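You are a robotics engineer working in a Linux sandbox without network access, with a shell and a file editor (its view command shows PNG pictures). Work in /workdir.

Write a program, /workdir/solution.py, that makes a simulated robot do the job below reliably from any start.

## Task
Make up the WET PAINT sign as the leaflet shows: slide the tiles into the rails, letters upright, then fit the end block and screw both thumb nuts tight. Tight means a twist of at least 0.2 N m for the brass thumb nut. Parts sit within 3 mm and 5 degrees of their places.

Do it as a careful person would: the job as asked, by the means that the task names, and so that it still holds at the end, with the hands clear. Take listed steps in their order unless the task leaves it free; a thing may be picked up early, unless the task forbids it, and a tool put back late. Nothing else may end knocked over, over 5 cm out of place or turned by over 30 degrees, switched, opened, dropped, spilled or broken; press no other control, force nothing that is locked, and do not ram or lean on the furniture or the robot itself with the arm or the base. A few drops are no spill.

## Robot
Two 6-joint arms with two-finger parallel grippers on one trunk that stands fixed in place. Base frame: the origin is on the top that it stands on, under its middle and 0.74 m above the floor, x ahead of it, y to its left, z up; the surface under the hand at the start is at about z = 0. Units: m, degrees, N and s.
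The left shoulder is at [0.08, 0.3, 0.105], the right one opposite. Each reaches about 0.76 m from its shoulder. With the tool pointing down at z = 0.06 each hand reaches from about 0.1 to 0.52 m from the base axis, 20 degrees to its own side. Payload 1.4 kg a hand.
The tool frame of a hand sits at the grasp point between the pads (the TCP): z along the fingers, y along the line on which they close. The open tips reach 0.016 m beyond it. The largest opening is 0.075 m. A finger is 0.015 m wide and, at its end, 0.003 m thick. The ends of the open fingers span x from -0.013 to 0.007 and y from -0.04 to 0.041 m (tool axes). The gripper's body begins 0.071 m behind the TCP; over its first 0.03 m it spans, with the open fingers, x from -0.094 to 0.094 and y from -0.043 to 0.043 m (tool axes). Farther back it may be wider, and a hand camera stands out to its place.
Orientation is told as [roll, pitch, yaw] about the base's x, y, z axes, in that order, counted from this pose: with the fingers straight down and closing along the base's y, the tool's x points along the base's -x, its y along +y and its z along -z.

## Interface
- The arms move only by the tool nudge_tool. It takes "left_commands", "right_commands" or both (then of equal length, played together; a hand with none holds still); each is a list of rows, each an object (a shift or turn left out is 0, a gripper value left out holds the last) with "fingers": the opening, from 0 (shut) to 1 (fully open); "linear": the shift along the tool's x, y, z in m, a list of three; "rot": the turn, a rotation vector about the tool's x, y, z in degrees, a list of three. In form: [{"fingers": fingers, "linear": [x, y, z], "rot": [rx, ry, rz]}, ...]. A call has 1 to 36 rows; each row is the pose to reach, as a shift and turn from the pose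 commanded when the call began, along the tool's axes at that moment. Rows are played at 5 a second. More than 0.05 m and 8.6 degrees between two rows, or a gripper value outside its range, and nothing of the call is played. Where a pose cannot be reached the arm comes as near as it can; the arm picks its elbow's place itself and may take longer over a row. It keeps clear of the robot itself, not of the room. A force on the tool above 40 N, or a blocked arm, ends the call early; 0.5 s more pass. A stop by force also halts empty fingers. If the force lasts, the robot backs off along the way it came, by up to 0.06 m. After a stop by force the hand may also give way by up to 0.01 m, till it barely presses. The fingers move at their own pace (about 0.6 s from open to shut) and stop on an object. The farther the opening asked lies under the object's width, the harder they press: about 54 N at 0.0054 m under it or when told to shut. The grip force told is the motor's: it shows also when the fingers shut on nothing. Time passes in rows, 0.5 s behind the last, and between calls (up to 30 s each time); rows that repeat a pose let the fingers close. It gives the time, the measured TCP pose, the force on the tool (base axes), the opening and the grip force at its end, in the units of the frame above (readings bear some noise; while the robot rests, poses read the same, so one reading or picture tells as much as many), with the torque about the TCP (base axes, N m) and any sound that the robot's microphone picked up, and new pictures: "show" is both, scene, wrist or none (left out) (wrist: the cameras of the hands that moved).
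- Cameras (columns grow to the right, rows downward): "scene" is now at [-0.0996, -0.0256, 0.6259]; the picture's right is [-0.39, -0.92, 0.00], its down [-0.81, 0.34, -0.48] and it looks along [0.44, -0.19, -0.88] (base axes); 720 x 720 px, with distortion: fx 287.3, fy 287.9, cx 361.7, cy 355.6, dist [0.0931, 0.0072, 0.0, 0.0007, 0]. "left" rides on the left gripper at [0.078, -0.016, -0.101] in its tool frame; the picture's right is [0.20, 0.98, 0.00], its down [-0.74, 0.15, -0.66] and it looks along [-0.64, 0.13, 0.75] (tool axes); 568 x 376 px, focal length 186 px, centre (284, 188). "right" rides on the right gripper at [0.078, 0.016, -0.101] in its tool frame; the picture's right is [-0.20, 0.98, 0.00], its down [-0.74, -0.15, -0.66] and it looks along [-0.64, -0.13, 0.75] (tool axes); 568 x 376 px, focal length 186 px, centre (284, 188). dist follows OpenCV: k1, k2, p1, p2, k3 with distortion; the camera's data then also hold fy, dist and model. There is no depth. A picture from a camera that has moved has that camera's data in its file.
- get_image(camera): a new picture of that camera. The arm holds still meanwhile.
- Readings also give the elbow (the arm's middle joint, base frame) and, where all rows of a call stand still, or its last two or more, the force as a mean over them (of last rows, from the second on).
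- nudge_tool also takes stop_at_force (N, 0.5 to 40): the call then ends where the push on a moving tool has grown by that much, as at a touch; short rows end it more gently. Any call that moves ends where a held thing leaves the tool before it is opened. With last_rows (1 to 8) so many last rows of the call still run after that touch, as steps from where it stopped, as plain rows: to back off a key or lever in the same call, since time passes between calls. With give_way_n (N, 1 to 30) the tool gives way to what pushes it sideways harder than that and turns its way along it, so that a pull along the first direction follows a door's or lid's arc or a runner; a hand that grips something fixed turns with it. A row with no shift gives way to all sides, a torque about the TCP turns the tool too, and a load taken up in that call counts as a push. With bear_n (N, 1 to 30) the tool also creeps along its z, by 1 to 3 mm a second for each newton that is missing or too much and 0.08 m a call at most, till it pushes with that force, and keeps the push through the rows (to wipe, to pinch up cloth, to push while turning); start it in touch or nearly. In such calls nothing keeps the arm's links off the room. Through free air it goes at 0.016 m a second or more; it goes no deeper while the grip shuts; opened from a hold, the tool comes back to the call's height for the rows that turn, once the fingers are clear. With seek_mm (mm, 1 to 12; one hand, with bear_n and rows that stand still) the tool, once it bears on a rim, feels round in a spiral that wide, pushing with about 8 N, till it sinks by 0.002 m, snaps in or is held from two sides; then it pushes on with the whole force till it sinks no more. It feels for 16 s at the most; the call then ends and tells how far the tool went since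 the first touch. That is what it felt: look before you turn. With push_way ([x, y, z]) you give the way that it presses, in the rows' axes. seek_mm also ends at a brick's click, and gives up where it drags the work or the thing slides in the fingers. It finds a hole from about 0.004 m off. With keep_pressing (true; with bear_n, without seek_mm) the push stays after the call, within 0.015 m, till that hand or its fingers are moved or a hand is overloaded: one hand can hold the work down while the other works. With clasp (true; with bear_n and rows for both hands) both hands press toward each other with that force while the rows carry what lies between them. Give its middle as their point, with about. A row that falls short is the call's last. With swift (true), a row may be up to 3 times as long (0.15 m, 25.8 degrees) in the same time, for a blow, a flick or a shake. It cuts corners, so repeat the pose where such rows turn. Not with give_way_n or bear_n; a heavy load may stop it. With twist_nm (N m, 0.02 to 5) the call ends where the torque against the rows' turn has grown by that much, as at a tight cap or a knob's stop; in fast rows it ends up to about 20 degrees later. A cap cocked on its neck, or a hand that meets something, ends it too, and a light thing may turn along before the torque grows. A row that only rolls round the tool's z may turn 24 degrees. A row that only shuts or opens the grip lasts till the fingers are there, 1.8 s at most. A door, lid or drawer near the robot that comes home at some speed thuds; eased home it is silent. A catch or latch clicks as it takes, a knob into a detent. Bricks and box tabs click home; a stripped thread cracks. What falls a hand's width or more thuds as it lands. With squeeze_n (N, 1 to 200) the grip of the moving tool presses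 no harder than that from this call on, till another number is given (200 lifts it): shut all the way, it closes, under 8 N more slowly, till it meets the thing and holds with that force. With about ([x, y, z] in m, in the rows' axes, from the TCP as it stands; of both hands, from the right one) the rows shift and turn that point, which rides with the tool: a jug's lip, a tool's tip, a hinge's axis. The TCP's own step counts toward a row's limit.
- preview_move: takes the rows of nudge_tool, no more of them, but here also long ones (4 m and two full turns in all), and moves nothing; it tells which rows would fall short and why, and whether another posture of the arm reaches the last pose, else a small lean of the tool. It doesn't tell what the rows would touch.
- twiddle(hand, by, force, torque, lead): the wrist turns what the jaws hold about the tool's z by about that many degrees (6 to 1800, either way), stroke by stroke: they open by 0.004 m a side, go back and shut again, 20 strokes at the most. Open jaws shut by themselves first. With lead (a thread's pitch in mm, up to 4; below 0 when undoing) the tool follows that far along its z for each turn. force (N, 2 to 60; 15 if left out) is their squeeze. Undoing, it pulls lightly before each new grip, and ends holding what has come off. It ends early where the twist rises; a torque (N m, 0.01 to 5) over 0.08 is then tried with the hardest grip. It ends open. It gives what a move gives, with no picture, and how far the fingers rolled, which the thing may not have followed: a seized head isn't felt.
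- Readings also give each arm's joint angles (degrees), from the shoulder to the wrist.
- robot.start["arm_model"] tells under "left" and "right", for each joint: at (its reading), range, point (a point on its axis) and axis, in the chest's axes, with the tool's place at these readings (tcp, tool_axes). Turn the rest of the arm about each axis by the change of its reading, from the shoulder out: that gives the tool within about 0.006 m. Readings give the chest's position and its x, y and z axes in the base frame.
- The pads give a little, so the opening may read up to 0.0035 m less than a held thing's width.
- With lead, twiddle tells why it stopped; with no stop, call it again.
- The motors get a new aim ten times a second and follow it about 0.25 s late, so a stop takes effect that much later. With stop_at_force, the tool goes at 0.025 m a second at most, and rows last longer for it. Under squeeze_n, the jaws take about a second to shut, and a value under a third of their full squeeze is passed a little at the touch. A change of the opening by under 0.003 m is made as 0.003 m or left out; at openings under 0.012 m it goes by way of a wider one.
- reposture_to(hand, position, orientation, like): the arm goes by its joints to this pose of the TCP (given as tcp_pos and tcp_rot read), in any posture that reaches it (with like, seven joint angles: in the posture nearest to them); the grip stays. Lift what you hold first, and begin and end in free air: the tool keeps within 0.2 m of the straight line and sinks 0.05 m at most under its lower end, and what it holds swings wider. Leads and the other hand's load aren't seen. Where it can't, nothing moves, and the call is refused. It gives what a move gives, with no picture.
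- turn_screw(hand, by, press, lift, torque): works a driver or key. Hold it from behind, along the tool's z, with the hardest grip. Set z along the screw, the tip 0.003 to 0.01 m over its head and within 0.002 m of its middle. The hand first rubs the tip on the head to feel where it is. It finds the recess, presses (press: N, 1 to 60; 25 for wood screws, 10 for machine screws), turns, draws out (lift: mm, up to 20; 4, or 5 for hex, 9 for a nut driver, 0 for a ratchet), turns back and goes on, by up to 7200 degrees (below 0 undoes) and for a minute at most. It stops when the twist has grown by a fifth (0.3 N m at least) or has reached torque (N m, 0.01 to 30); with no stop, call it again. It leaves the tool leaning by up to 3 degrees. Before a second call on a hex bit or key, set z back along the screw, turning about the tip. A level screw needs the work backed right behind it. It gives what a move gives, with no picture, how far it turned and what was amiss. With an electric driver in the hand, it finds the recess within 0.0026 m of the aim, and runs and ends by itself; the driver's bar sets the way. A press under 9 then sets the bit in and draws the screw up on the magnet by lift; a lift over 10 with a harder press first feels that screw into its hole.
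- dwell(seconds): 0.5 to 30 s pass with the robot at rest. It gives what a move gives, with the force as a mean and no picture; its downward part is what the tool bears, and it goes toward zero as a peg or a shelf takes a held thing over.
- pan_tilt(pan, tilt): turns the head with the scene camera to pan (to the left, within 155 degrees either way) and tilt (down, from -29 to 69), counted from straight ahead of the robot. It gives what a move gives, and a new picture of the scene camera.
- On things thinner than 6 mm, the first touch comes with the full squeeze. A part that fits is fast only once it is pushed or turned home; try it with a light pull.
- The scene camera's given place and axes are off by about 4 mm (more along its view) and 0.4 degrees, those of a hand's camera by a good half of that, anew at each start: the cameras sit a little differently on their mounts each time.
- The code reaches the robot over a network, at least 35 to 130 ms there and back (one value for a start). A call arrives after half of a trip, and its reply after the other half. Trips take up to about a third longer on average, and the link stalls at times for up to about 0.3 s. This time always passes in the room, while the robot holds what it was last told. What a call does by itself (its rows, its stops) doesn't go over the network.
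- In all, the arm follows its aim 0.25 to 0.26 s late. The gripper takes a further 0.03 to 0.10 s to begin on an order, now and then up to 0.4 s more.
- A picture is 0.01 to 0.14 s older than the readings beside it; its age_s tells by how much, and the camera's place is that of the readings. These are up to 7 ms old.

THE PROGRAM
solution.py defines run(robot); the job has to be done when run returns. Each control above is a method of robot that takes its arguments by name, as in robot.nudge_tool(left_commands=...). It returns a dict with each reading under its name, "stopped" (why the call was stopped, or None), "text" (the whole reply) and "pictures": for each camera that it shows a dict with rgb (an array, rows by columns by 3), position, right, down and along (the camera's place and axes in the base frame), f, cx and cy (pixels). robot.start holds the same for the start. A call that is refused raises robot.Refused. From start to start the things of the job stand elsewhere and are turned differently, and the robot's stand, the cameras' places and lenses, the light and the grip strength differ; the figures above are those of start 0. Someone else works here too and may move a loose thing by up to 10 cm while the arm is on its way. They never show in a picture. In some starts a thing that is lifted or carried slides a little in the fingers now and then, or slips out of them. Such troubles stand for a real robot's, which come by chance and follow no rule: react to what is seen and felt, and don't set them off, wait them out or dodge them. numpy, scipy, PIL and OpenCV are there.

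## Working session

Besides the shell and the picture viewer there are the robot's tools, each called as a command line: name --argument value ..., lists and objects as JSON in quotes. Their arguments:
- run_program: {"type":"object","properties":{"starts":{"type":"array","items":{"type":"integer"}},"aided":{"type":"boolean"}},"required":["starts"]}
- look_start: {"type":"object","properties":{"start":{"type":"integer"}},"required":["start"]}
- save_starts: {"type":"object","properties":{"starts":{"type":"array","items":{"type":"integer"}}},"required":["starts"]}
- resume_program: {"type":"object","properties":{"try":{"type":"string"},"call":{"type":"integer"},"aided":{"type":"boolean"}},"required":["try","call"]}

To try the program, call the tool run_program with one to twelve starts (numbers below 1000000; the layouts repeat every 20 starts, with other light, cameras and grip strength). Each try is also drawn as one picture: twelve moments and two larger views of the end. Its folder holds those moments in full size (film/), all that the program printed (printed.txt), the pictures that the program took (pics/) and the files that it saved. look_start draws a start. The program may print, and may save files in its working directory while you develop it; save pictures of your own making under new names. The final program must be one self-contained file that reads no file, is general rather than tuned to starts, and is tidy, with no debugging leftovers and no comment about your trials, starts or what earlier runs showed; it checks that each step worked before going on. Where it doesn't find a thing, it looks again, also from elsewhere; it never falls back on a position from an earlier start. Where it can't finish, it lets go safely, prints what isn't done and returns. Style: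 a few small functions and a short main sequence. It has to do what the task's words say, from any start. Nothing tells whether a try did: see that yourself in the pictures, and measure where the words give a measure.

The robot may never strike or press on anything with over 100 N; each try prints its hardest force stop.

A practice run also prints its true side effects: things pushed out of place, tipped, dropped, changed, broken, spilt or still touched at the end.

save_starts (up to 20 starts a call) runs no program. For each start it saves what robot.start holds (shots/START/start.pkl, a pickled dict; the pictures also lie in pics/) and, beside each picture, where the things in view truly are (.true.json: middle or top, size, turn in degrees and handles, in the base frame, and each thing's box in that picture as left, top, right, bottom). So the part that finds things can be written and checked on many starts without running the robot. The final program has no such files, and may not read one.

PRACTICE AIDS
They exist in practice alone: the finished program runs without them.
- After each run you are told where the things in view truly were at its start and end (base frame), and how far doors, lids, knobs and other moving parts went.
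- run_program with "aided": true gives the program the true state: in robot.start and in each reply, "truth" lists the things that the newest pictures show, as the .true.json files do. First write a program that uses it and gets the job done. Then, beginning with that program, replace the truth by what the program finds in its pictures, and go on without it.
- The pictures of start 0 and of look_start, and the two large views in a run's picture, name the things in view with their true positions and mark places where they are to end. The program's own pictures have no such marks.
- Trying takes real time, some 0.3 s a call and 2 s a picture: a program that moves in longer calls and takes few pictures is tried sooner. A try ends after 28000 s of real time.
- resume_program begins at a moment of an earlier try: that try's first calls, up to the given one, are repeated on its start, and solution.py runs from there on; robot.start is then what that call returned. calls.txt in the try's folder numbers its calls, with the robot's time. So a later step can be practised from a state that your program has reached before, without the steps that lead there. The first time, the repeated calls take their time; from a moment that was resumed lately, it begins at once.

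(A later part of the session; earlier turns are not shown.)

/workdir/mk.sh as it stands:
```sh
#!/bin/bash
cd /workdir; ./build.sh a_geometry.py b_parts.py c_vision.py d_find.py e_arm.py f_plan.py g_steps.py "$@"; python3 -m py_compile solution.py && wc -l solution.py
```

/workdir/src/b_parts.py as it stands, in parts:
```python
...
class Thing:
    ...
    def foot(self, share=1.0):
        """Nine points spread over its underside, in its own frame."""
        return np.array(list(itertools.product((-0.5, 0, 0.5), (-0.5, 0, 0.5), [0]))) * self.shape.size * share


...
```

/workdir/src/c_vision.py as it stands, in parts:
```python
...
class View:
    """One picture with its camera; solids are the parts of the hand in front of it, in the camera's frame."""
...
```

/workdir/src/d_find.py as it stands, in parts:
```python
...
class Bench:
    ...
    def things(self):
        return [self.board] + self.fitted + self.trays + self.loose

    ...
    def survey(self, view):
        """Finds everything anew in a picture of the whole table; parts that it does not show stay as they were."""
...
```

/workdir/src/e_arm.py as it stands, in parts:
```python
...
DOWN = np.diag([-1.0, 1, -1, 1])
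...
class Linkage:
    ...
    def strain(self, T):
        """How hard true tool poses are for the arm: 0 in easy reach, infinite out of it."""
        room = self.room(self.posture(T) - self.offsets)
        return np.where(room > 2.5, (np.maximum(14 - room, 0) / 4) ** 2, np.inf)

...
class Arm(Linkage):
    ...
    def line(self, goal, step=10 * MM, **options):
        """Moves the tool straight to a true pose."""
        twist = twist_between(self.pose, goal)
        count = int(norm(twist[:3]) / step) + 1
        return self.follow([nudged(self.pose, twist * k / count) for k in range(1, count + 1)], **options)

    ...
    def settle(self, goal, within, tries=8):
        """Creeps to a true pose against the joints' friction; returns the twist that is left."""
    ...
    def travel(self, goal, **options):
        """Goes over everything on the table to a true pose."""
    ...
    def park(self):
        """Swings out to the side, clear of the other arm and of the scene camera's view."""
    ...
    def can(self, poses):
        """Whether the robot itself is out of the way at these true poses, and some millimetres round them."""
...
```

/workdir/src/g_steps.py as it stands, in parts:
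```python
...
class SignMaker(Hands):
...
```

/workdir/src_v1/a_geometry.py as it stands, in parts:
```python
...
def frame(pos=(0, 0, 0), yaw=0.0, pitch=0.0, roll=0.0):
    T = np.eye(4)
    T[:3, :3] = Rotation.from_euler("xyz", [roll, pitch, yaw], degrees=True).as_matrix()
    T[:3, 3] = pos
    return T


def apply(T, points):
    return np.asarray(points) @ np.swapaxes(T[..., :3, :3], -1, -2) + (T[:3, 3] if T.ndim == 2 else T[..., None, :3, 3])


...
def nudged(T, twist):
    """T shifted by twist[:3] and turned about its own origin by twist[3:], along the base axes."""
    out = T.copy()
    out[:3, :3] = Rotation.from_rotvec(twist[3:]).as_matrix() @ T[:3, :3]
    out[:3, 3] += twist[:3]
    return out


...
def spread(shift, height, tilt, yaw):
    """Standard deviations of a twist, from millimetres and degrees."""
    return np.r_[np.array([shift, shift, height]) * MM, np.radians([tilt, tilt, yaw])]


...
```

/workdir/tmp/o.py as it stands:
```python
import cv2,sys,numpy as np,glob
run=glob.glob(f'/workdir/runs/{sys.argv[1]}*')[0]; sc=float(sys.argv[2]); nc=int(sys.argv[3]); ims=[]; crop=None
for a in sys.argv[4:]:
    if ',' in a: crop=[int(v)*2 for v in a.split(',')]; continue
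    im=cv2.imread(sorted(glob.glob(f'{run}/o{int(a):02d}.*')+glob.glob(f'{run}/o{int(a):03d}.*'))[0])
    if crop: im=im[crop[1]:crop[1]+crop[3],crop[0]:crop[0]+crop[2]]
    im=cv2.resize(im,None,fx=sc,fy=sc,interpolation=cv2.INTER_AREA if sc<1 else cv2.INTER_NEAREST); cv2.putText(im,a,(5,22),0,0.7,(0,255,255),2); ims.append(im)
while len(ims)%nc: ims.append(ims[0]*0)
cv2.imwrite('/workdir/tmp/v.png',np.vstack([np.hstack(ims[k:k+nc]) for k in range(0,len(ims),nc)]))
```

```bash
cd /workdir; cat > tmp/s.sh <<'E'
#!/bin/bash
# short log: everything but the plain looks
for r in "$@"; do for d in runs/$r*; do echo "#### $d"; grep -vE '^ L[0-9]+ c[0-9]+ . \[[^]]*\] (>[A-Za-z*]+:[01]\.[0-9]+)?( held \[[^]]*\] [01]\.[0-9]+)?( @\[[^]]*\])*$' $d/out.txt | grep -vE '^ plan .* (0|relay.*) calls [0-9]$|^== tile|stroke twist' | cut -c1-200; done; done
E
chmod +x tmp/s.sh; sed -n '/end block/,$p' runs/016_start45/out.txt | cut -c1-190
```

```text
== the end block t=551 call [328]
 plan block [ 426. -613.    4.] right turn 90 lean 8 0 calls 2
 L73 c332 r [ 8.2  4.6  4.4  1.1 -0.8  0.5] >block:0.69
 L74 c334 r [-0.6  0.3 -0.8  0.1  0.2 -0. ] >block:0.75
 L75 c343 r [ 1.5 -1.9 -1.2 -0.3  0.1 -0.3] >board:0.98 held [ 0.4  0.9 -0.6 -0.2  0.4  0.2] 0.85 @[137.9  -0.5  48.1  -0.4] @[137.9  -0.5  48.1  -0.4]
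 L76 c345 r [-0.   0.6 -0.  -0.2 -0.   0.1] >board:0.97 held [-0.1 -1.  -0.3  0.1  0.1  0.2] 0.84 @[137.4  -1.2  40.4  -0.2] @[137.4  -1.2  40.4  -0.2]
 L77 c350 r [-0.1 -0.8  0.   0.  -0.  -0.1] >board:0.98 held [-0.1  1.   0.1  0.   0.  -0.2] 0.81 @[137.    0.4  39.6   0.2] @[137.    0.4  39.6   0.2]
 L78 c366 r [ 0.4 -0.  -0.4  0.1  0.1  0.1] >block:0.72 @[136.1  -0.3  14.1   0.3]
== a thumb nut t=592 call [366]
 plan nut [ 310. -354.   -0.] right turn 60 lean 0 0 calls 2
 L79 c370 r [-1.   2.3  0.1 -0.1  0.1  0. ] >nut:0.67
 L80 c372 r [-0.2 -0.3  0.2 -0.1  0.   0.1] >nut:0.93
 L81 c379 r [ 0.5 -2.8  2.4  0.1 -0.6 -0.4] >board:0.78 held [0.  0.1 0.1 0.2 0.1 0. ] 0.56 @[141.1  75.7  51.7  -0.8] @[141.1  75.7  51.7  -0.8]
 L82 c381 r [-0.2 -0.1 -0.1 -0.  -0.2 -0. ] >board:0.84 held [-0.4  0.2  0.1  0.1  0.2  0. ] 0.77 @[138.3  74.5  41.9  -0.2] @[138.3  74.5  41.9  -0.2]
 L83 c389 r [ 0.2  0.3 -0.3  0.  -0.1  0.1] >board:0.87 held [-0.2 -0.3  0.  -0.1  0.   0. ] 0.94 @[136.7  74.8  39.4   0.2] @[136.7  74.8  39.4   0.2]
   settle left [ 0.6 -0.7  0.2 -0.2 -0.  -0. ] 5
 L84 c401 r [ 0.2  0.9 -1.  -0.   0.8  0.4]  held [ 0.5 -0.9  0.1 -0.3  0.1  0. ] 1.00 @[135.4  74.1  32.5 -69.4] @[135.4  74.1  32.5 -69.4]
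 strokes right lean 0 [150. -10.]
 L85 c414 r [ 2.1 -1.  -0.4  0.   0.3  0. ] >board:0.84 @[136.6  73.4  32.1  -0.2]
   stroke twist 0.1
 L86 c423 r [ 0.2 -1.   0.1  0.   0.1  0. ] >board:0.83 @[136.5  73.5  31.4  -0. ]
   stroke twist 0.06
 L87 c431 r [ 1.  -0.4 -0.3  0.  -0.   0.1] >board:0.79 @[136.6  73.3  31.2  -0.1]
   stroke twist 0.09
 L88 c438 r [ 0.5 -0.7 -0.5  0.1  0.2 -0.1] >board:0.81 @[136.4  73.2  30.6   0.1]
   stroke twist 0.03
 L89 c445 r [ 0.9  0.3 -0.2  0.   0.  -0. ] >board:0.79 @[136.5  73.3  30.    0.1]
   stroke twist 0.04
 L90 c452 r [ 0.9 -1.6  0.3 -0.1 -0.1 -0.1] >board:0.81 @[136.5  73.3  29.8   0.1]
   stroke twist 0.08
 L91 c459 r [ 1.9 -0.3  0.2  0.  -0.2  0.1] >board:0.81 @[136.5  73.   29.3  -0. ]
   stroke twist 0.07
 L92 c467 r [-0.   0.1 -0.4  0.   0.2 -0.1] >board:0.80 @[136.4  73.4  28.7   0.2]
   stroke twist 0.05
 L93 c474 r [ 1.  -1.8  0.3 -0.  -0.1 -0.1] >board:0.81 @[136.5  73.3  28.4   0. ]
   stroke twist 0.02
 L94 c482 r [ 0.  -1.1  0.4  0.   0.1 -0.2] >board:0.80 @[136.5  73.4  28.    0. ]
   stroke twist 0.04
 L95 c489 r [ 0.7 -0.6  0.  -0.1 -0.1 -0. ] >board:0.78 @[136.6  73.6  27.5   0.1]
   stroke twist 0.04
 L96 c497 r [ 0.5 -0.8 -0.4  0.   0.  -0.1] >board:0.78 @[136.5  73.6  27.1   0.1]
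   settle left [-1.1 -0.3 -1.8  0.2  0.5 -0.1] 4
   stroke twist 0.08
 L97 c507 r [ 1.1 -0.7  0.3 -0.  -0.1 -0. ] >board:0.80 @[136.5  73.5  26.8   0.1]
   stroke twist 0.1
 L98 c514 r [ 0.6 -0.5 -0.1  0.   0.1 -0.1] >board:0.78 @[136.5  73.4  26.3   0.1]
   !! call 518 ['stopped in row 7 (right hand): the torque grew by the amount asked; the commanded pose is now the measured one']
   stroke twist -0.06
  wring 0.51
 L99 c530 r [ 0.5  0.7  0.7 -0.  -0.9 -0.3] >nut:0.96 nut:0.03 @[136.6  74.8  24.3   0.5]
== a thumb nut t=930 call [530]
 plan nut [ 306. -488.    4.] right turn 60 lean 0 0 calls 2
 L100 c534 r [-1.3 10.7 -0.7  2.5 -1.3 -7.4] >nut:0.67
 L101 c536 r [-0.4  0.3  2.1 -0.   0.1  0. ] >nut:0.75
 L102 c544 r [  6.8 -10.2  -3.5  -1.6   0.4   3. ] >board:0.91 held [-0.6  0.9 -0.9  0.   0.1 -0. ] 0.69 @[149.2 -62.8  47.    3.3] @[149.2 -62.8  47.    3.3]
 L103 c546 r [-0.6 -0.6 -0.3 -0.1  0.2 -0.1] >board:0.90 held [ 0.4 -0.3  0.1 -0.1  0.4 -0. ] 0.93 @[141.2 -75.1  40.2   0.3] @[141.2 -75.1  40.2   0.3]
 L104 c552 r [-0.1  0.8  0.1  0.  -0.1  0.1] >board:0.94 held [-0.1  0.2 -0.7  0.   0.2 -0. ] 0.96 @[136.6 -74.1  39.9   0.2] @[136.6 -74.1  39.9   0.2]
   settle left [ 0.6 -1.1  0.2 -0.2 -0.1 -0.2] 5
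 L105 c560 r [ 1.8  0.2 -1.6  0.   0.   0.7]  held [-0.1 -0.9 -0.4 -0.2  0.   0. ] 0.59 @[134.8 -73.7  32.7 -68.7] @[134.8 -73.7  32.7 -68.7]
 strokes right lean 8 [165. -33.]
 L106 c574 r [ 1.6 -4.2  0.3  0.  -0.2 -0. ] >board:0.62 @[136.1 -75.1  32.6  -0.5]
   stroke twist 0.01
 L107 c584 r [ 0.7 -1.4 -0.2  0.1 -0.1  0.1] >board:0.59 @[136.2 -75.7  31.9  -0.4]
   stroke twist 0.07
 L108 c592 r [ 1.6 -1.   0.3  0.1 -0.1  0.3] >board:0.59 @[136.4 -75.3  31.2  -0.2]
   stroke twist 0.05
 L109 c600 r [ 0.  -0.7 -0.5  0.1  0.1  0.3] >board:0.57 @[136.3 -75.3  30.6  -0.2]
   stroke twist 0.07
 L110 c608 r [ 0.3 -0.9 -0.2  0.  -0.1 -0. ] >board:0.59 @[136.2 -75.5  29.9  -0.4]
   stroke twist 0.09
 L111 c616 r [ 1.3 -0.3  0.2  0.1 -0.1  0.4] >board:0.57 @[136.4 -75.3  29.6  -0.2]
   stroke twist 0.09
 L112 c624 r [ 1.3 -0.3 -0.5  0.  -0.3  0.2] >board:0.62 @[136.5 -75.4  29.1  -0.2]
   stroke twist 0.03
 L113 c631 r [ 0.1 -0.8  0.1  0.1  0.1  0.1] >board:0.62 @[136.4 -75.3  28.4  -0.2]
   stroke twist 0.03
 L114 c639 r [ 0.9 -0.3 -0.2  0.  -0.2  0.2] >board:0.59 @[136.5 -75.4  28.   -0.2]
   stroke twist 0.06
 L115 c646 r [ 0.1 -0.9  0.2  0.1  0.2  0.1] >board:0.58 @[136.6 -75.4  27.3  -0.2]
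   stroke twist 0.09
 L116 c654 r [ 1.3 -0.2  0.2 -0.1 -0.   0.4] >board:0.56 @[136.4 -75.3  26.8  -0.4]
   !! call 657 ['stopped in row 25 (right hand): the torque grew by the amount asked; the commanded pose is now the measured one']
   stroke twist -0.09
  wring 0.39
 L117 c674 r [ 3.   5.6  0.1 -0.2  0.4  0.6] >nut:0.84 @[136.3 -74.4  25.2   0.2]
The sign is made up.
END t=1261 calls 677 real 991
```

```bash
cd /workdir; python3 tmp/o.py 016_start45 0.7 2 99 100 108 117 && echo ok; tmp/s.sh 016_start42 016_start43 016_start49 | cut -c1-170
```

```text
ok
#### runs/016_start42
== finding the parts t=0 call [0]
 S1 board[363, -143, 0]:0.94 tray:0.53 tray:0.78 *:0.98 A:0.99 T:0.93 W:0.94 N:1.00 *:1.00 T:0.97 E:0.94 I:1.00 P:0.98 nut[144, -311, 0]:0.77 nut[270, -360, 0]:0.74 block
 L2 c7 r [-5.6  1.6  6.2 -1.   0.4  3.3] board:0.33 >*:1.00
 L3 c9 r [-0.7  0.3 -0.   0.1  0.   0.1] board:0.20 >*:0.90
 L4 c11 r [-0.4  0.4 -0.2  0.1 -0.1 -0.1] board:0.40 >*:0.92
   settle left [-0.5  0.3 -2.5  0.2  0.2  0. ] 4
 L9 c36 r [-0.6 -1.5  0.1  0.1 -0.1 -0.1] *:0.44 >W:0.98
   settle left [-0.2 -0.5 -2.3  0.1 -0.4 -0.3] 4
 L16 c75 l [ 0.1 10.9 -0.4  2.   0.3 -0.1] T:0.18 P:0.08 nut:0.19 held [-1.   1.5 -1.1  0.2  0.2 -0.3] 0.98
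tile 3 of *WET*: something is in the way of the E
 L17 c79 l [ 1.  -2.6  1.2 -0.1 -0.5 -0.1] P:0.20 held [-0.1 -0.1 -0.1  0.4 -0.6  0.2] 0.89
 S18 board[363, -144, 0]:0.91 *:0.98 W:0.81 tray:0.42 tray:0.75 A:0.94 T:0.92 N:0.98 *:1.00 T:0.95 E:0.98 I:0.98 P:0.99 nut[269, -361, 0]:0.76 nut[144, -312, 0]:0.77 bloc
 L21 c101 l [-0.   6.6 -0.4  1.5  0.1  0.3] T:0.06 P:0.07 nut:0.17 nut:0.12 held [ 0.9  2.4 -0.9  0.   0.3 -0. ] 0.99
tile 3 of *WET*: something is in the way of the E
 S23 board[363, -143, 0]:0.90 *:0.98 W:0.97 tray:0.00 tray:0.81 A:0.97 T:0.92 N:0.99 *:1.00 T:0.93 E:0.90 I:0.98 P:0.99 nut[144, -311, 0]:0.74 nut[269, -360, 0]:0.74 bloc
 L27 c128 l [-5.1 10.5  3.5  2.4  0.2  0.3] T:0.01 P:0.02 nut:0.03 nut:0.15 held [ 0.8  0.8 -0.5 -0.1  0.3  0.1] 0.98
tile 3 of *WET*: something is in the way of the E
 L28 c132 l [ 1.  -1.7  0.8 -0.1 -0.5 -0. ] T:0.09 held [-0.2 -0.   0.3  0.5 -0.4  0.2] 0.92
 S29 board[363, -143, 0]:0.94 *:0.98 W:0.83 tray:0.60 tray:0.82 A:0.98 T:0.98 *:1.00 N:0.99 T:0.97 E:0.94 I:0.96 P:0.99 nut[144, -311, 0]:0.77 nut[270, -360, 0]:0.74 bloc
 L33 c155 l [-0.3  8.1 -1.3  2.  -0.5  0.5] T:0.36 P:0.22 nut:0.05 nut:0.19 held [ 1.7  2.6 -0.6  0.1 -0.  -0.2] 0.96
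 L34 c164 r [-6.1  0.3  5.4 -1.3 -1.2  2.7] A:0.02 T:0.05 *:0.48 N:0.39 T:0.47 >E:1.00 I:0.19 nut:0.27
 L35 c166 r [-0.8 -1.6 -0.3 -0.1 -0.4  0.2] T:0.08 *:0.42 N:0.44 >E:1.00 I:0.30 nut:0.34
 L36 c168 r [ 0.1 -0.9  0.2  0.2  0.2  0. ] A:0.43 T:0.07 *:0.54 N:0.23 >E:1.00 I:0.42 nut:0.48
   settle left [-0.1 -0.2 -1.8 -0.1  0.1 -0. ] 4
 L37 c178 r [-3.  -7.  -2.   0.6 -0.2  0.1] >board:0.85 A:0.11 block:0.35 held [ 0.2 -2.2  0.   0.1  0.2  0.1] 0.97
 L38 c180 r [-0.2 -1.3  0.3  0.1  0.  -0.2] >board:0.87 A:0.09 block:0.52 held [-0.2 -0.1  0.8 -0.1 -0.4  0.1] 1.00
 L39 c185 r [ 2.5  0.8 -1.2 -0.1  0.   0.2] A:0.52 >E:1.00 block:0.52 @[83.4 36.3 13.7  1. ]
 L40 c189 r [-5.5 -3.4 -0.5  0.2 -0.6  0.2] A:0.15 >T:0.93
 L41 c191 r [-0.8 -0.8 -0.5  0.  -0.1 -0.2] A:0.12 >T:0.96
   settle left [-0.1 -0.2 -1.7 -0.   0.2  0. ] 4
 L45 c215 l [ 3.8 -1.4  3.   0.3 -0.3  0.2] >*:0.94 N:0.22
 L47 c223 l [ 1.9  8.3 -3.1  1.1  0.1 -0.2] T:0.06 P:0.10 nut:0.23 nut:0.24 held [-0.8  1.9 -0.3  0.4  0.4 -0.3] 0.97
 L48 c232 r [-5.9  3.9  1.9 -0.7 -0.9  0.3] A:0.45 >*:1.00 N:0.50 T:0.34 block:0.08
 L49 c234 r [ 0.4 -0.4  0.6  0.1  0.3 -0. ] >*:1.00 N:0.47 I:0.53 nut:0.45 block:0.07
   settle left [ 0.4  0.5 -1.5 -0.1 -0.  -0. ] 4
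tile 5 of *WET*: the tile is not in its rail
 S53 board[363, -144, 0]:0.90 *:1.00 W:0.71 E:0.86 T:0.91 tray:0.50 tray:0.75 A:0.94 *[373, -252, 14]:0.98 N:0.99 T:0.97 I:0.91 P:0.98 nut[270, -361, 0]:0.76 nut[144, -31
   settle left [ 0.3  0.5 -1.6  0.2  0.   0.1] 4
== pushing *WET* home t=463 call [267]
   settle left [ 0.1  0.4 -1.2 -0.2  0.1  0.1] 4
 L57 c278 r [ 0.8  1.  -0.5 -0.1 -0.  -0. ] *:0.39 >*:1.00 @[90.8 36.5 13.7  0.4]
   settle left [ 0.2 -0.2 -1.8 -0.3 -0.1 -0.1] 4
   settle left [ 0.1  0.1 -1.5 -0.1  0.1  0. ] 4
pushing *WET* home: the row does not go home
 S62 board[363, -144, 0]:0.97 *:1.00 W:0.76 E:0.86 T:0.88 *:1.00 tray:0.45 tray:0.80 A:0.96 N:0.99 T:0.97 I:0.97 P:0.96 nut[270, -361, 0]:0.76 nut[144, -312, 0]:0.77 bloc
   settle left [ 0.2  0.5 -1.2  0.  -0.1 -0. ] 4
   settle left [ 0.1  0.4 -1.5 -0.2 -0.  -0. ] 4
 L69 c341 l [-0.4  8.5  0.2  1.6 -0.3  0.6] T:0.20 held [ 1.5  2.5  0.   0.3  0.  -0.2] 0.90
 L70 c350 r [-5.3  3.9  2.2 -0.5 -1.   0.1] A:0.47 N:0.27 T:0.48 I:0.06 >P:1.00 nut:0.38 block:0.04
 L71 c352 r [ 0.3 -0.4  0.6  0.1  0.2  0.1] A:0.49 N:0.12 I:0.31 >P:1.00 nut:0.52 block:0.02
   settle left [ 1.   0.3 -1.7  0.1 -0.1  0.1] 4
tile 1 of PAINT: the tile is not in its rail
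 S75 board[363, -145, 0]:0.96 tray:0.47 tray:0.72 A:0.94 P[307, -219, 14]:1.00 N:0.98 T:0.96 I:0.95 nut[270, -361, 0]:0.76 nut[144, -312, 0]:0.77 block[378, -609, 4]:0.76
   settle left [-0.2  0.4 -2.   0.2  0.2 -0. ] 4
   settle left [-0.3  0.6 -2.6  0.1 -0.1 -0.2] 4
tile 2 of PAINT: the tile is not in its rail
 S83 board[363, -145, 0]:0.96 P:0.94 tray:0.50 tray:0.78 A[307, -220, 14]:0.95 N:0.98 T:0.97 I:0.95 nut[270, -361, 0]:0.76 nut[144, -312, 0]:0.77 block[378, -609, 4]:0.76
   settle left [ 0.5  0.6 -2.3  0.1 -0.   0.1] 4
 L86 c431 l [ 4.1 -1.2  3.9 -0.2 -0.2  0.6] N:0.24 >I:0.97
   settle left [-1.  -0.3 -1.8  0.2  0.  -0.2] 4
 L88 c443 l [-0.6  8.4 -0.2  1.7 -0.2  0.4] T:0.02 held [ 1.   2.1 -0.1  0.5  0.5 -0.2] 1.00
 L89 c452 r [-4.8  3.9  0.6 -0.7 -1.1  0.3] A:0.09 N:0.43 >I:1.00 block:0.06
 L90 c454 r [ 1.2 -1.1  0.4  0.1  0.2 -0.1] N:0.48 >I:1.00 nut:0.44 block:0.02
   settle left [-0.2 -0.4 -1.7 -0.  -0.1  0.1] 4
tile 3 of PAINT: the tile is not in its rail
 S94 board[363, -145, 0]:0.96 P:1.00 A:0.86 tray:0.55 tray:0.80 I[307, -220, 14]:0.96 N:0.98 T:0.97 nut[270, -361, 0]:0.76 nut[144, -312, 0]:0.77 block[378, -609, 4]:0.76
   settle left [ 0.9 -0.  -2.2  0.1 -0.3  0.1] 4
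 L97 c495 l [ 3.3 -0.8  0.1 -0.  -0.6  0. ] >N:0.96 T:0.03
 L99 c505 l [ 2.3  6.5 -3.6  0.7  0.1 -0.1] T:0.38 nut:0.45 nut:0.23 held [ 0.1  1.6 -0.9 -0.3  0.1 -0.2] 0.98
 L100 c514 r [ 0.5  4.1  1.  -0.4  0.   0.2] I:0.24 >N:0.99 T:0.34
   settle left [ 0.7  0.5 -1.5  0.2 -0.1 -0.1] 4
tile 4 of PAINT: the tile is not in its rail
 S105 board[363, -145, 0]:0.96 P:1.00 A:0.91 I:0.97 tray:0.50 tray:0.80 N[307, -219, 14]:1.00 T:0.97 nut[270, -361, 0]:0.76 nut[144, -312, 0]:0.77 block[378, -609, 4]:0.8
   settle left [ 0.8  0.3 -2.2 -0.  -0.2  0.1] 4
 L110 c565 l [ 1.8  6.1 -1.7  0.9  0.1 -0.2] nut:0.13 held [ 0.7  1.9 -0.5  0.  -0.  -0.3] 0.97
 L111 c574 r [ 0.1  3.6  1.2 -0.4 -0.1  0.1] N:0.23 >T:1.00
   settle left [ 1.2  0.4 -1.7  0.3 -0.4 -0.2] 4
tile 5 of PAINT: the tile is not in its rail
 S116 board[363, -145, 0]:0.92 P:1.00 A:0.89 I:1.00 N:0.99 tray:0.50 tray:0.78 T[303, -234, 14]:0.96 nut[270, -361, 0]:0.76 nut[144, -312, 0]:0.77 block[378, -609, 4]:0.8
   settle left [ 0.8  0.6 -2.   0.2 -0.4 -0.1] 4
== pushing PAINT home t=1071 call [610]
   settle left [ 0.9  0.4 -1.7  0.2 -0.2  0.2] 4
   settle left [ 1.2  0.6 -1.6  0.1 -0.5  0. ] 4
   settle left [ 0.3 -0.2 -2.6 -0.   0.3 -0.1] 4
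pushing PAINT home: the row does not go home
 S125 board[363, -145, 0]:0.96 P:1.00 A:0.93 I:1.00 N:0.98 T:0.98 tray:0.47 tray:0.78 nut[270, -361, 0]:0.76 nut[144, -312, 0]:0.77 block[378, -609, 4]:0.78
   settle left [ 0.8  0.1 -2.2  0.  -0.5  0.2] 4
   settle left [ 0.9  0.3 -1.9  0.   0.  -0.1] 4
   settle left [ 1.  -0.5 -2.1 -0.1 -0.4 -0.1] 4
pushing PAINT home: the row does not go home
 S132 board[363, -143, 0]:0.94 P:1.00 A:0.99 I:1.00 N:1.00 T:0.99 tray:0.00 tray:0.85 nut[144, -311, 0]:0.74 nut[269, -359, 0]:0.74 block[378, -609, 4]:0.86
   settle left [ 2.   0.3 -2.2 -0.2 -0.   0.1] 4
   settle left [ 1.3 -0.5 -2.1  0.  -0.1 -0.1] 4
   settle left [ 0.6 -0.  -1.8 -0.1  0.1 -0.1] 4
pushing PAINT home: the row does not go home
 S139 board[363, -144, 0]:0.96 P:1.00 A:0.91 I:1.00 N:0.98 T:0.96 tray:0.57 tray:0.83 nut[270, -360, 0]:0.74 nut[144, -311, 0]:0.77 block[378, -607, 4]:0.89
   settle left [ 0.4  0.3 -2.2  0.1  0.   0.1] 4
   settle left [ 0.7  1.6 -2.3  0.2 -0.1 -0.1] 4
   settle left [ 0.6  0.6 -1.7 -0.2 -0.2  0.1] 4
pushing PAINT home: the row does not go home
 S146 board[363, -145, 0]:0.96 P:1.00 A:0.89 I:1.00 N:0.98 T:0.99 tray:0.45 tray:0.81 nut[270, -361, 0]:0.76 nut[144, -312, 0]:0.77 block[378, -609, 4]:0.85
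   settle left [ 0.  -0.9 -2.1 -0.1  0.1  0. ] 4
   settle left [ 0.  -0.  -1.7  0.1  0.1 -0.1] 4
   settle left [ 0.4  0.5 -2.1 -0.3 -0.  -0. ] 4
pushing PAINT home: the row does not go home
 S153 board[363, -143, 0]:0.97 P:1.00 A:0.99 I:1.00 N:1.00 T:0.99 tray:0.00 tray:0.85 nut[144, -311, 0]:0.74 nut[269, -359, 0]:0.75 block[378, -609, 4]:0.97
   settle left [-0.3  0.  -2.2 -0.   0.1 -0. ] 4
   settle left [ 0.7  0.1 -1.8  0.  -0.1 -0.1] 4
   settle left [ 0.1  0.7 -1.9  0.1  0.  -0.1] 4
pushing PAINT home: the row does not go home
 S160 board[363, -144, 0]:0.96 P:1.00 A:0.91 I:1.00 N:0.98 T:0.97 tray:0.55 tray:0.85 nut[144, -311, 0]:0.77 nut[270, -360, 0]:0.74 block[378, -608, 4]:0.86
   settle left [ 0.5  0.1 -2.2  0.1  0.  -0. ] 4
   settle left [ 0.8  0.1 -2.  -0.1 -0.4  0.1] 4
   settle left [-0.   0.6 -2.1  0.2 -0.   0.2] 4
pushing PAINT home: the row does not go home
Not done: pushing PAINT home and what follows it.
END t=1482 calls 868 real 1144
#### runs/016_start43
== finding the parts t=0 call [0]
 S1 board[300, 72, 0]:0.99 tray:0.72 tray:0.78 *:0.93 A:0.93 T:0.97 W:0.98 T:0.97 N:0.98 *:0.98 P:0.97 E:0.96 I:0.95 nut[68, -174, 0]:0.76 nut[252, -118, 0]:0.77 block[42
 L7 c26 r [ 1.1 -1.1 -3.6  0.   0.  -0.1] >*:1.00 nut:0.48 @[85.8 35.8 13.6  0.6]
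tile 2 of *WET*: the right hand cannot reach [ 0.5 -0.2  0.1]
tile 2 of *WET*: the right hand cannot reach [ 0.5 -0.2  0.1]
 S10 board[301, 72, 0]:0.98 *:0.82 tray:0.75 tray:0.72 A:0.98 T:0.98 W:0.92 N:1.00 T:0.97 *:0.98 P:1.00 E:0.96 I:0.98 nut[69, -175, 0]:0.76 nut[254, -119, 0]:0.75 block[4
tile 2 of *WET*: the right hand cannot reach [ 0.5 -0.2  0.1]
 S12 board[300, 72, 0]:0.98 *:0.83 tray:0.80 tray:0.57 A:0.94 T:0.90 W:0.97 T:0.98 N:0.98 *:1.00 P:0.97 E:0.96 I:0.97 nut[68, -174, 0]:0.76 nut[253, -118, 0]:0.77 block[4
tile 2 of *WET*: the right hand cannot reach [ 0.5 -0.2  0.1]
 S14 board[299, 73, 0]:0.98 *:0.88 tray:0.70 tray:0.00 A:0.79 T:0.97 W:0.95 T:0.91 N:0.94 *:0.91 P:0.91 E:0.97 I:0.90 nut[67, -173, 0]:0.76 nut[252, -117, 0]:0.77 block[4
tile 2 of *WET*: the right hand cannot reach [ 0.5 -0.2  0.1]
 S16 board[301, 72, 0]:0.98 *:0.79 tray:0.80 tray:0.72 A:0.96 T:0.90 W:0.93 N:1.00 T:0.98 *:1.00 P:0.99 E:0.96 I:0.98 nut[69, -175, 0]:0.76 nut[254, -119, 0]:0.73 block[4
 plan W [ 462. -198.    4.] right turn 0 lean 8 relay [ 140. -200.] 30 calls 13
 L20 c92 r [0. 0. 0. 0. 0. 0.] board:0.45 N:0.08 I:0.16 held [ 0.7 -0.5 -0.7 -0.5  0.5 -0.3] 0.00
 plan W [ 141. -199.    0.] right turn 0 lean 8 relay [ 140. -180.] 30 calls 18
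 L21 c115 r [-8.7  2.  18.   0.9  0.5  0.1] board:0.02 >W:0.98 N:0.22 T:0.09 P:0.06 E:0.36 I:0.49 nut:0.10 block:0.31
 L22 c117 r [-0.9  1.1  0.1 -0.2 -0.3  0.5] >W:0.96 nut:0.02 nut:0.10 block:0.43
 L23 c124 r [-3.  10.  -0.9 -0.5 -0.4 -1.3] N:0.25 T:0.21 E:0.44 nut:0.28 held [ 0.3 -0.   0.2 -1.2 -0.4 -0.3] 0.81
 L26 c140 r [ -5.7   3.1 -11.   -1.1  -0.2  -0.3] >board:0.69 I:0.46 held [-0.4 -1.5 -1.2 -0.2  0.6  0. ] 0.95
 L27 c142 r [-1.4 -0.8  0.9 -0.1 -0.2  0.1] >board:0.80 I:0.31 held [-0.1 -0.1  0.4  0.   0.2 -0. ] 0.83
 L28 c148 r [ 2.4 -1.6 -3.3  0.  -0.  -0.2] >W:0.96 *:0.43 @[80.3 36.  13.6 -0.2]
 L29 c154 l [  5.4 -13.   -1.3  -3.    2.5   2.1] board:0.54 >E:1.00
 L32 c166 l FAIL[0. 0. 0. 0. 0. 0.] >board:0.01 W:0.03 held [ 0.8 -0.3 -1.5  0.1  0.1  0.1] 0.83
tile 3 of *WET*: the board is not where it was
 S34 board[299, 73, 0]:0.98 *:0.98 W:0.88 tray:0.68 tray:0.00 A:0.87 T:0.96 T:0.95 N:0.94 *:0.86 P:0.87 E:0.92 I:0.90 nut[67, -173, 0]:0.76 nut[252, -117, 0]:0.77 block[4
 L37 c192 l [15.6  5.9 -4.3  0.9 -1.3  0.2] >board:0.94 *:0.01 W:0.03 nut:0.04 held [ 1.  -1.1 -1.1  0.   0.2  0. ] 0.89
 L38 c194 l [ 2.6  0.6 -0.4  0.1 -0.1  0.2] >board:0.94 *:0.02 W:0.08 nut:0.08 held [-0.1  0.  -0.2  0.4 -0.2  0.1] 0.98
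 L40 c209 r [-8.5 -7.8 -0.8  0.1 -0.  -0.8] board:0.09 A:0.39 >T:0.97
 L41 c211 r [-0.8 -1.4 -0.4  0.3 -0.3 -0. ] A:0.26 >T:0.97
 L42 c218 r [-10.3   5.5   3.   -0.1  -0.5  -0. ] >board:0.74 W:0.13 held [ 0.8 -1.3 -0.2 -0.1  0.  -0.1] 0.94
 L43 c220 r [-2.7 -2.4 -0.6  0.3 -0.3  0.6] >board:0.88 W:0.04 held [ 0.1  0.1 -0.1  0.  -0.   0.1] 0.99
tile 4 of *WET*: the tile is not in its rail
 S45 board[299, 73, 0]:0.98 *:1.00 W:1.00 E:0.90 tray:0.72 tray:0.00 A:0.86 T[244, -5, 14]:0.85 T:0.94 N:0.98 *:0.90 P:0.86 I:0.91 nut[67, -173, 0]:0.76 nut[252, -118, 0]
 L46 c235 l [ 4.6  3.1 -0.4  0.2 -0.1  0.3] >board:0.93 W:0.01 E:0.01
== pushing *WET* home t=472 call [263]
 L60 c309 r [-11.   -8.7  -1.4  -4.2   3.6  -2.7] >A:0.78 block:0.50
 L61 c311 r [-0.9 -3.3 -1.2  0.2 -0.6 -0.2] >A:0.71 block:0.48
   settle left [-0.5  0.6 -1.5  0.1 -0.  -0.1] 4
   !! call 321 ['stopped in row 7 (right hand): the held thing left the tool; the commanded pose is now the measured one']
tile 2 of PAINT: a part slipped out of the right hand
 S62 board[299, 73, 0]:0.96 P:0.84 tray:0.75 tray:0.00 A:0.96 T:0.92 N:0.95 I:0.89 nut[67, -173, 0]:0.76 nut[252, -118, 0]:0.77 block[427, -355, 4]:0.88
 L64 c333 r [-0.9 -0.7  0.2  0.2 -0.4  0.1] >A:0.78 block:0.42
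 L65 c343 r [0. 0. 0. 0. 0. 0.] nut:0.02 held [ 0.3 -0.6 -0.6  1.7  2.3  0.1] 0.04
   !! call 344 ["right hand out of reach, approached as far as the arm can: row 4 (row 4: the arm would meet the robot's body; short by 0.005 m and 1.0 degrees)"]
tile 2 of PAINT: something is in the way of the A
 S67 board[300, 72, 0]:0.97 P:0.83 tray:0.88 tray:0.60 A:0.87 N:0.99 T:0.97 I:0.99 nut[69, -175, 0]:0.76 nut[253, -119, 0]:0.75 block[430, -358, 4]:0.96
 plan A [ 440. -226.    4.] right turn 90 lean 8 relay [ 140. -140.] -120 calls 15
 L72 c395 l [ 14.8  10.2 -10.    4.3   0.5   2.2] >A:1.00 nut:0.02
   settle left [-5.7  0.6  5.6  0.1 -0.1  0.1] 8
   settle left [-4.7  0.2  4.  -0.1  0.2 -0.1] 4
 L76 c418 l [ 0.7  0.2  0.2  0.1 -0.2 -0.1] >board:0.89 nut:0.52 held [ 0.3 -0.5 -0.1 -0.1 -0.   0.1] 0.98
   settle left [-7.7 -5.8 -9.6  0.  -0.1 -0. ] 8
tile 2 of PAINT: the tile does not come to lie before its rail
 S78 board[300, 72, 0]:0.97 P:0.86 tray:0.88 tray:0.70 A:1.00 T:0.98 N:1.00 I:0.93 nut[68, -174, 0]:0.76 nut[253, -118, 0]:0.77 block[428, -357, 4]:0.90
   settle left [-4.9 -0.7  6.3 -0.1 -0.2  0.1] 8
   settle left [-3.9  0.2 -4.  -0.1 -0.1 -0. ] 4
tile 2 of PAINT: the fingers do not get down beside the A
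 S82 board[299, 73, 0]:0.96 P:0.79 tray:0.80 tray:0.00 A:0.99 T:0.96 N:0.95 I:0.90 nut[67, -173, 0]:0.76 nut[252, -118, 0]:0.77 block[427, -355, 4]:0.79
   settle left [-5.6  1.3  7.3  0.3 -0.4  0.2] 8
   settle left [-2.1 -0.2  5.9  0.2  0.1 -0.1] 4
   settle left [-8.6 -5.2 -7.7  0.1 -0.2  0.1] 8
tile 2 of PAINT: the tile does not come to lie before its rail
 S89 board[301, 72, 0]:0.96 P:0.83 tray:0.80 tray:0.68 A:1.00 N:0.99 T:0.98 I:0.99 nut[69, -175, 0]:0.76 nut[254, -119, 0]:0.73 block[430, -358, 4]:0.99
   settle left [-3.7 -0.3  8.2  0.  -0.  -0.3] 8
   settle left [-2.2  0.   5.3  0.  -0.  -0.1] 4
   settle left [-8.  -3.8 -8.2  0.  -0.6  0.1] 8
tile 2 of PAINT: the tile does not come to lie before its rail
 S96 board[300, 72, 0]:0.96 P:0.83 tray:0.78 tray:0.68 A:1.00 T:0.99 N:0.99 I:0.96 nut[68, -174, 0]:0.76 nut[252, -119, 0]:0.77 block[428, -356, 4]:0.85
   settle left [-4.7  0.1  6.2  0.1  0.   0.1] 8
   settle left [ 0.6 -0.   5.2 -0.1  0.2  0. ] 4
   settle left [-8.1 -2.9 -6.3  0.1 -0.4 -0. ] 8
tile 2 of PAINT: the tile does not come to lie before its rail
Not done: tile 2 of PAINT and what follows it.
END t=1025 calls 607 real 761
#### runs/016_start49
== finding the parts t=0 call [0]
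 S1 board[279, 115, 0]:0.67 tray:0.70 tray:0.57 *:0.89 A:0.77 T:0.90 W:0.81 T:0.92 N:0.92 *:0.97 P:0.95 E:0.91 I:0.98 nut[121, -135, 0]:0.76 nut[267, -194, 4]:0.76 block[
 L2 c7 l [ -1.8 -16.3   0.1  -2.6   2.9   0.2] board:0.17 >*:0.98
 L5 c17 l FAIL[0. 0. 0. 0. 0. 0.] >board:0.00 held [0. 0. 0. 0. 0. 0.] 0.00
tile 1 of *WET*: the * sits badly in the hand
 S7 board[274, 115, 0]:0.33 tray:0.70 tray:0.41 *:0.75 A:0.76 T:0.90 W:0.73 T:0.96 N:0.96 *:0.90 P:0.89 E:0.95 I:0.94 nut[119, -135, 0]:0.75 nut[265, -194, 4]:0.76 block[
   settle left [-0.1 -0.8 -1.2 -0.  -0.  -0.2] 8
 L13 c63 r [ 0.2 -2.1 -0.4  0.5 -0.2  1.4] board:0.36 >W:0.96
 L16 c75 r [0. 0. 0. 0. 0. 0.] board:0.13 N:0.03 I:0.04 nut:0.10 held [-1.5 -1.6 -0.5  0.3  0.2  0.2] 0.01
tile 2 of *WET*: no hand reaches the place
 S17 board[278, 115, 0]:0.65 *:0.91 tray:0.70 tray:0.44 *:0.79 A:0.77 T:0.92 W:0.67 T:0.97 N:0.94 P:0.87 E:0.90 I:0.93 nut[119, -135, 0]:0.75 nut[265, -194, 4]:0.76 block
tile 2 of *WET*: no hand reaches the place
 S18 board[280, 117, 0]:0.71 *:0.87 tray:0.65 tray:0.53 *:0.88 A:0.84 T:0.90 W:0.89 T:0.88 N:0.92 P:0.95 E:0.68 I:0.96 nut[122, -134, 0]:0.76 nut[269, -192, 4]:0.76 block
 plan W [139. -64.  -0.] left turn -90 lean 0 relay [140. -60.] 30 calls 10
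 L19 c125 l [11.5 13.5 -6.7  4.3  1.2 -0.1] >W:1.00 nut:0.28
 L20 c127 l [ 0.6  1.  -0.4  0.4  0.3  0. ] >W:0.98 nut:0.33
 L23 c144 l [ 1.2  0.9 -1.7 -0.1  0.1 -0. ] board:0.43 >W:0.99 nut:0.54
 L24 c146 l [-0.6 -0.2  0.2 -0.1 -0.1 -0.1] board:0.36 >W:0.98
tile 3 of *WET*: no hand reaches the place
 S28 board[278, 115, 0]:0.58 *:0.88 W:0.90 tray:0.65 tray:0.46 *:0.93 A:0.70 T:0.90 T:0.98 N:0.99 P:0.88 E:0.92 I:0.94 nut[119, -135, 0]:0.75 nut[265, -194, 4]:0.76 block
 L34 c205 r [ 0.6 -3.6 -0.8  0.4 -0.3  0.7] board:0.15 >T:0.97
 L37 c215 r [-8.1 -5.3 -4.6 -1.3 -0.4  0.8] E:0.53 N:0.31 I:0.44 held [ 0.2 -2.8 -0.   0.1  0.1  0.5] 0.85
tile 4 of *WET*: no hand reaches the place
 S38 board[278, 115, 0]:0.57 *:0.75 W:0.95 E:0.99 tray:0.57 tray:0.45 *:0.81 A:0.71 T:0.73 T:0.98 N:0.94 P:0.88 I:0.95 nut[119, -135, 0]:0.75 nut[265, -194, 4]:0.76 block
 L39 c240 l [  0.5 -18.    4.   -2.1  -0.    0.4] W:0.09 E:0.02 >T:0.98
 L46 c272 r [-2.5 -2.3 -1.9 -0.3 -0.2 -0.1] A:0.33 N:0.24 I:0.24 nut:0.05 block:0.33 held [ 0.5  0.2 -1.1 -0.3  0.5  0.1] 0.79
 L47 c283 l [ 7.7  2.8 -1.9  1.2 -0.6  0.3] >*:1.00 A:0.07 P:0.44
 L48 c285 l [ 1.3  0.5 -0.1 -0.  -0.   0.1] >*:1.00 A:0.10 P:0.36
== pushing *WET* home t=455 call [299]
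 L60 c338 r [ 0.1 -0.1  0.1  0.1  0.2  0. ] >A:0.93 block:0.51
 L63 c353 r [ 0.4  1.  -0.2 -0.  -0.   0.1] >A:0.85 N:0.44 I:0.45 @[ 82.7 -36.3  13.7  -0.4]
 L64 c360 l [  1.9 -11.3   6.9  -5.6  -0.8   0.9] N:0.13 >I:0.98
 L65 c362 l [ 0.4 -3.3 -0.4  0.3  0.1  0.2] N:0.20 >I:0.87
 L66 c371 l [15.4  4.8 -2.8  0.9 -1.8  0.6] nut:0.52 held [ 0.   3.5 -1.4  3.2 -0.3 -0.9] 0.65
 L72 c403 l [  4.4 -16.    5.2  -5.5  -1.2   0.2] board:0.03 >N:0.97
 L74 c412 l FAIL[0. 0. 0. 0. 0. 0.] >board:0.54 held [-2.9  2.6 -1.2  1.8  0.2  0.2] 0.00
tile 4 of PAINT: the board is not where it was
 S76 board[277, 114, 0]:0.77 P:0.90 A:0.87 I:0.94 tray:0.68 tray:0.43 T:0.73 N:0.97 nut[119, -135, 0]:0.75 nut[265, -194, 4]:0.76 block[420, -346, 4]:0.73
 L79 c435 l [ 1.6  3.  -3.3  1.3 -0.   0.3] >board:0.57 A:0.08 held [-1.9  2.1 -1.5  1.7  0.2  0.1] 0.92
 L80 c437 l FAIL[0. 0. 0. 0. 0. 0.] >board:0.51 A:0.21 held [-0.6 -0.1 -0.1  0.7 -0.3  0.5] 0.88
tile 4 of PAINT: the board is not where it was
 S82 board[281, 117, 0]:0.78 P:0.99 A:0.76 I:0.96 tray:0.70 tray:0.62 T:0.95 N:0.95 nut[122, -134, 0]:0.76 nut[269, -192, 4]:0.76 block[424, -345, 4]:0.90
 L88 c471 l [ 0.6 -0.7 -3.  -0.  -0.  -0.3] board:0.47 >N:0.92 @[ 78.9 -35.9  13.6  -0. ]
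 L89 c475 l [15.3 10.8 -3.   1.2 -0.8 -0.2] board:0.20 >T:1.00 nut:0.53
 L90 c477 l [ 1.6  0.4 -0.1  0.  -0.2  0.1] board:0.16 >T:1.00
 L91 c485 l [ 4.4 -2.   3.7  0.2 -0.3 -0.1] >board:0.76 nut:0.37 held [-1.  -1.1  0.4  0.1  0.3 -0.6] 0.86
 L92 c487 l [-0.   0.8 -0.5 -0.1 -0.1 -0. ] >board:0.82 nut:0.28 held [-0.3  0.2 -0.1 -0.  -0.2  0.1] 0.82
 L93 c493 l [ 0.5  1.3 -1.9  0.  -0.  -0.1] >T:0.97 nut:0.44 @[ 96.7 -35.9  13.7   0.3]
== pushing PAINT home t=784 call [493]
 L94 c496 l [ 0.5 -2.4  2.2  0.2  0.1 -0.1] >board:0.90 nut:0.33
 L95 c502 l [-0.3  0.4 -1.1  0.  -0.1 -0.1] >T:1.00 nut:0.27 @[ 87.1 -36.7  13.7   0.1]
== the end block t=795 call [502]
the end block: something is in the way of the block
 S101 board[277, 115, 0]:0.83 tray:0.70 tray:0.48 nut[118, -135, 0]:0.75 nut[265, -194, 4]:0.76 block[422, -345, 4]:0.75
the end block: something is in the way of the block
 S106 board[281, 117, 0]:0.82 tray:0.53 tray:0.65 nut[122, -134, 0]:0.76 nut[269, -193, 4]:0.76 block[426, -345, 4]:0.97
 L110 c573 r [ 5.8 -8.1 -4.2 -1.2 -1.   0.7] nut:0.31 held [ 0.5 -0.6  2.3 -0.   1.1  0.3] 0.70
the end block: something is in the way of the block
 S112 board[279, 115, 0]:0.83 tray:0.65 tray:0.56 nut[120, -135, 0]:0.76 nut[267, -193, 4]:0.76 block[426, -344, 4]:0.73
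the end block: something is in the way of the block
 S118 board[277, 115, 0]:0.85 tray:0.70 tray:0.47 nut[118, -135, 0]:0.75 nut[265, -194, 4]:0.76 block[425, -344, 4]:0.75
the end block: something is in the way of the block
 S124 board[280, 117, 0]:0.82 tray:0.72 tray:0.62 nut[121, -134, 0]:0.76 nut[269, -192, 4]:0.76 block[430, -343, 4]:0.92
the end block: something is in the way of the block
 S130 board[279, 115, 0]:0.81 tray:0.78 tray:0.62 nut[119, -135, 0]:0.76 nut[267, -193, 4]:0.76 block[430, -343, 4]:0.62
the end block: something is in the way of the block
Not done: the end block and what follows it.
END t=1177 calls 691 real 898
```

View /workdir/tmp/v.png

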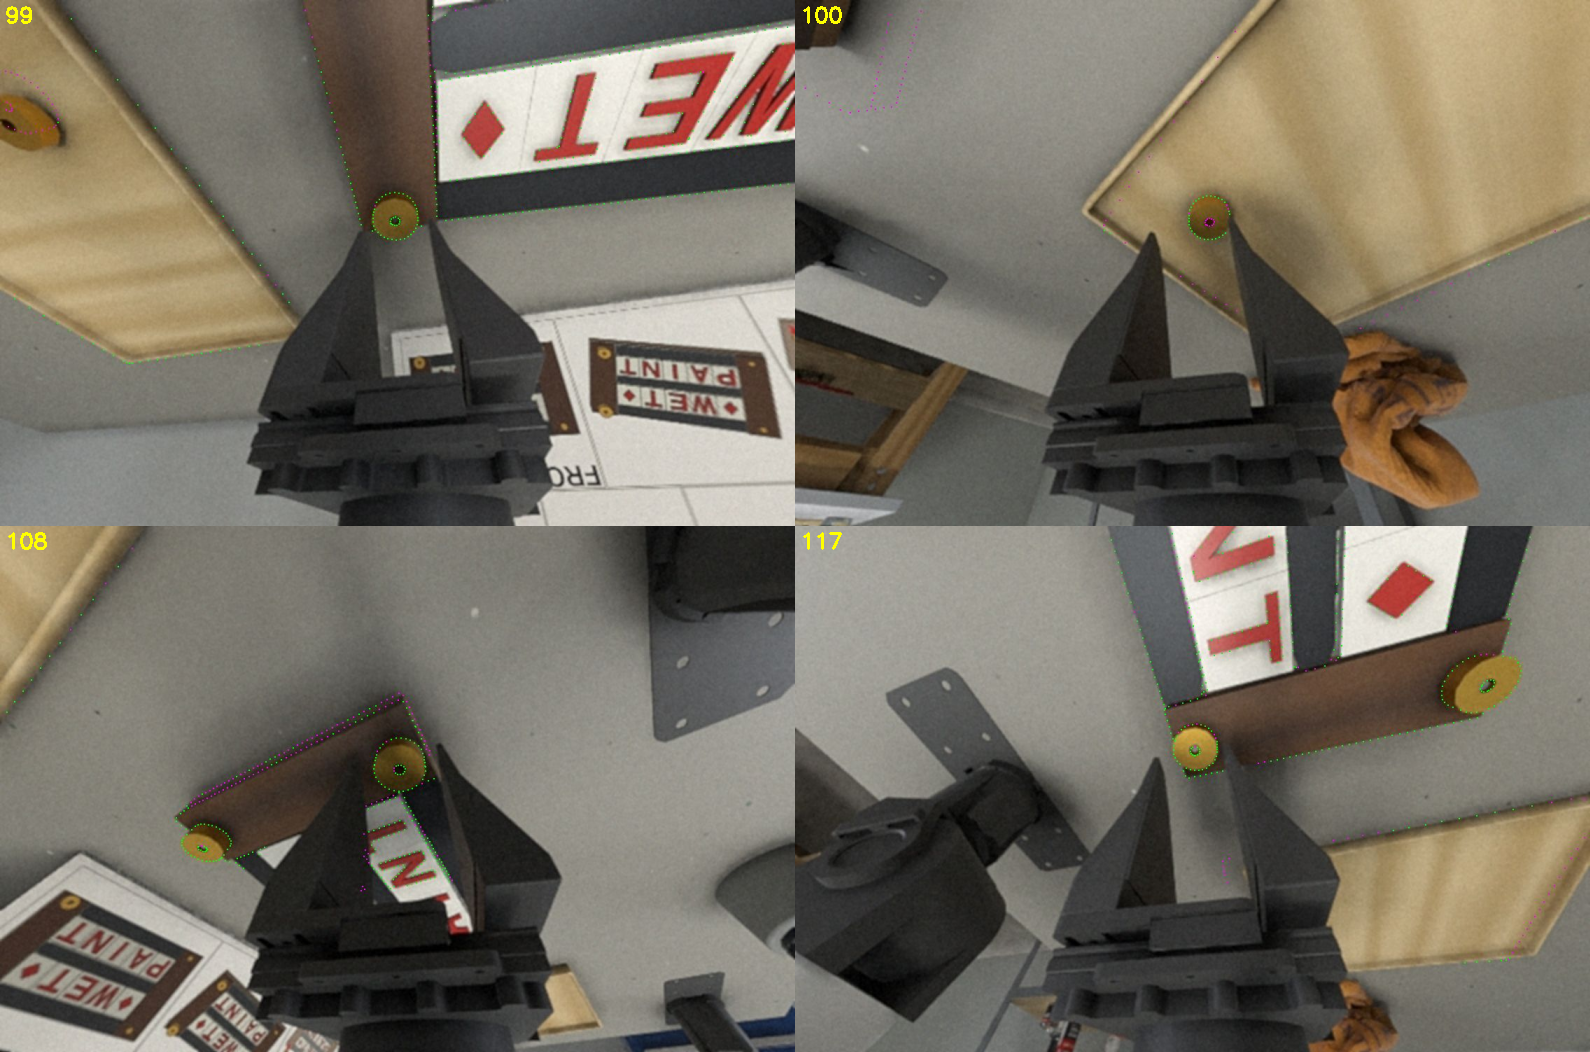

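```bash
cd /workdir; cat > src/z_exp.py <<'E'


# ---- development only: arm model data
import pickle, traceback
def run(robot):
    log=[]; calls=[]
    class R:
        start=robot.start; Refused=robot.Refused
        def __getattr__(s,name):
            def call(**k):
                r=getattr(robot,name)(**k)
                if name=='nudge_tool': calls.append((k,{a:b for a,b in r.items() if a not in('pictures','truth')}))
                return r
            return call
    m=SignMaker(R()); rng=np.random.default_rng(1)
    try:
        pic=None
        for arm in m.arms: arm.park()
        pic=robot.pan_tilt(pan=0,tilt=62); m.bench.survey(View(pic['pictures']['scene']))
        things0=[(t.kind,t.pose.copy()) for t in m.bench.things]
        for arm in m.arms:
            n=0
            while n<26:
                t=m.bench.things[rng.integers(len(m.bench.things))] if n%2 else m.bench.board
                p=apply(t.pose,t.foot(0.9))[rng.integers(9)]
                T=frame((p[0],p[1],rng.uniform(.065,.1)),rng.uniform(-180,180),rng.normal(0,8),rng.normal(0,8))@DOWN
                if p[0]>.45 or not np.isfinite(arm.strain(T)) or arm.strain(T)>6: continue
                try:
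                    if not arm.can([T]): continue
                    arm.travel(T,opening=.05); steps=[(arm.aim,arm.read)]
                    if n%3==0:
                        G=nudged(T,np.r_[rng.normal(0,.002,2),-.008,0,0,0]); arm.line(G); steps.append((arm.aim,arm.read))
                        for k in range(4): arm.settle(G,spread(.2,.2,.1,.1),1); steps.append((arm.aim,arm.read))
                except Trouble as e:
                    print(e); n+=1; continue
                p=robot.get_image(camera=arm.hand)['pictures'][arm.hand]
                p['rgb']=cv2.imencode('.png',p['rgb'])[1]
                log.append(dict(hand=arm.hand,pic=p,read=arm.read,joints=arm.joints,opening=arm.opening,steps=steps,reply=calls[-1][1])); n+=1
            arm.park()
    except Exception: traceback.print_exc()
    pickle.dump(dict(start={k:v for k,v in robot.start.items() if k!='pictures'},scene=pic,things=things0,log=log,calls=calls),open('exp.pkl','wb'))
E
./mk.sh z_exp.py
```

```text
1271 solution.py
```

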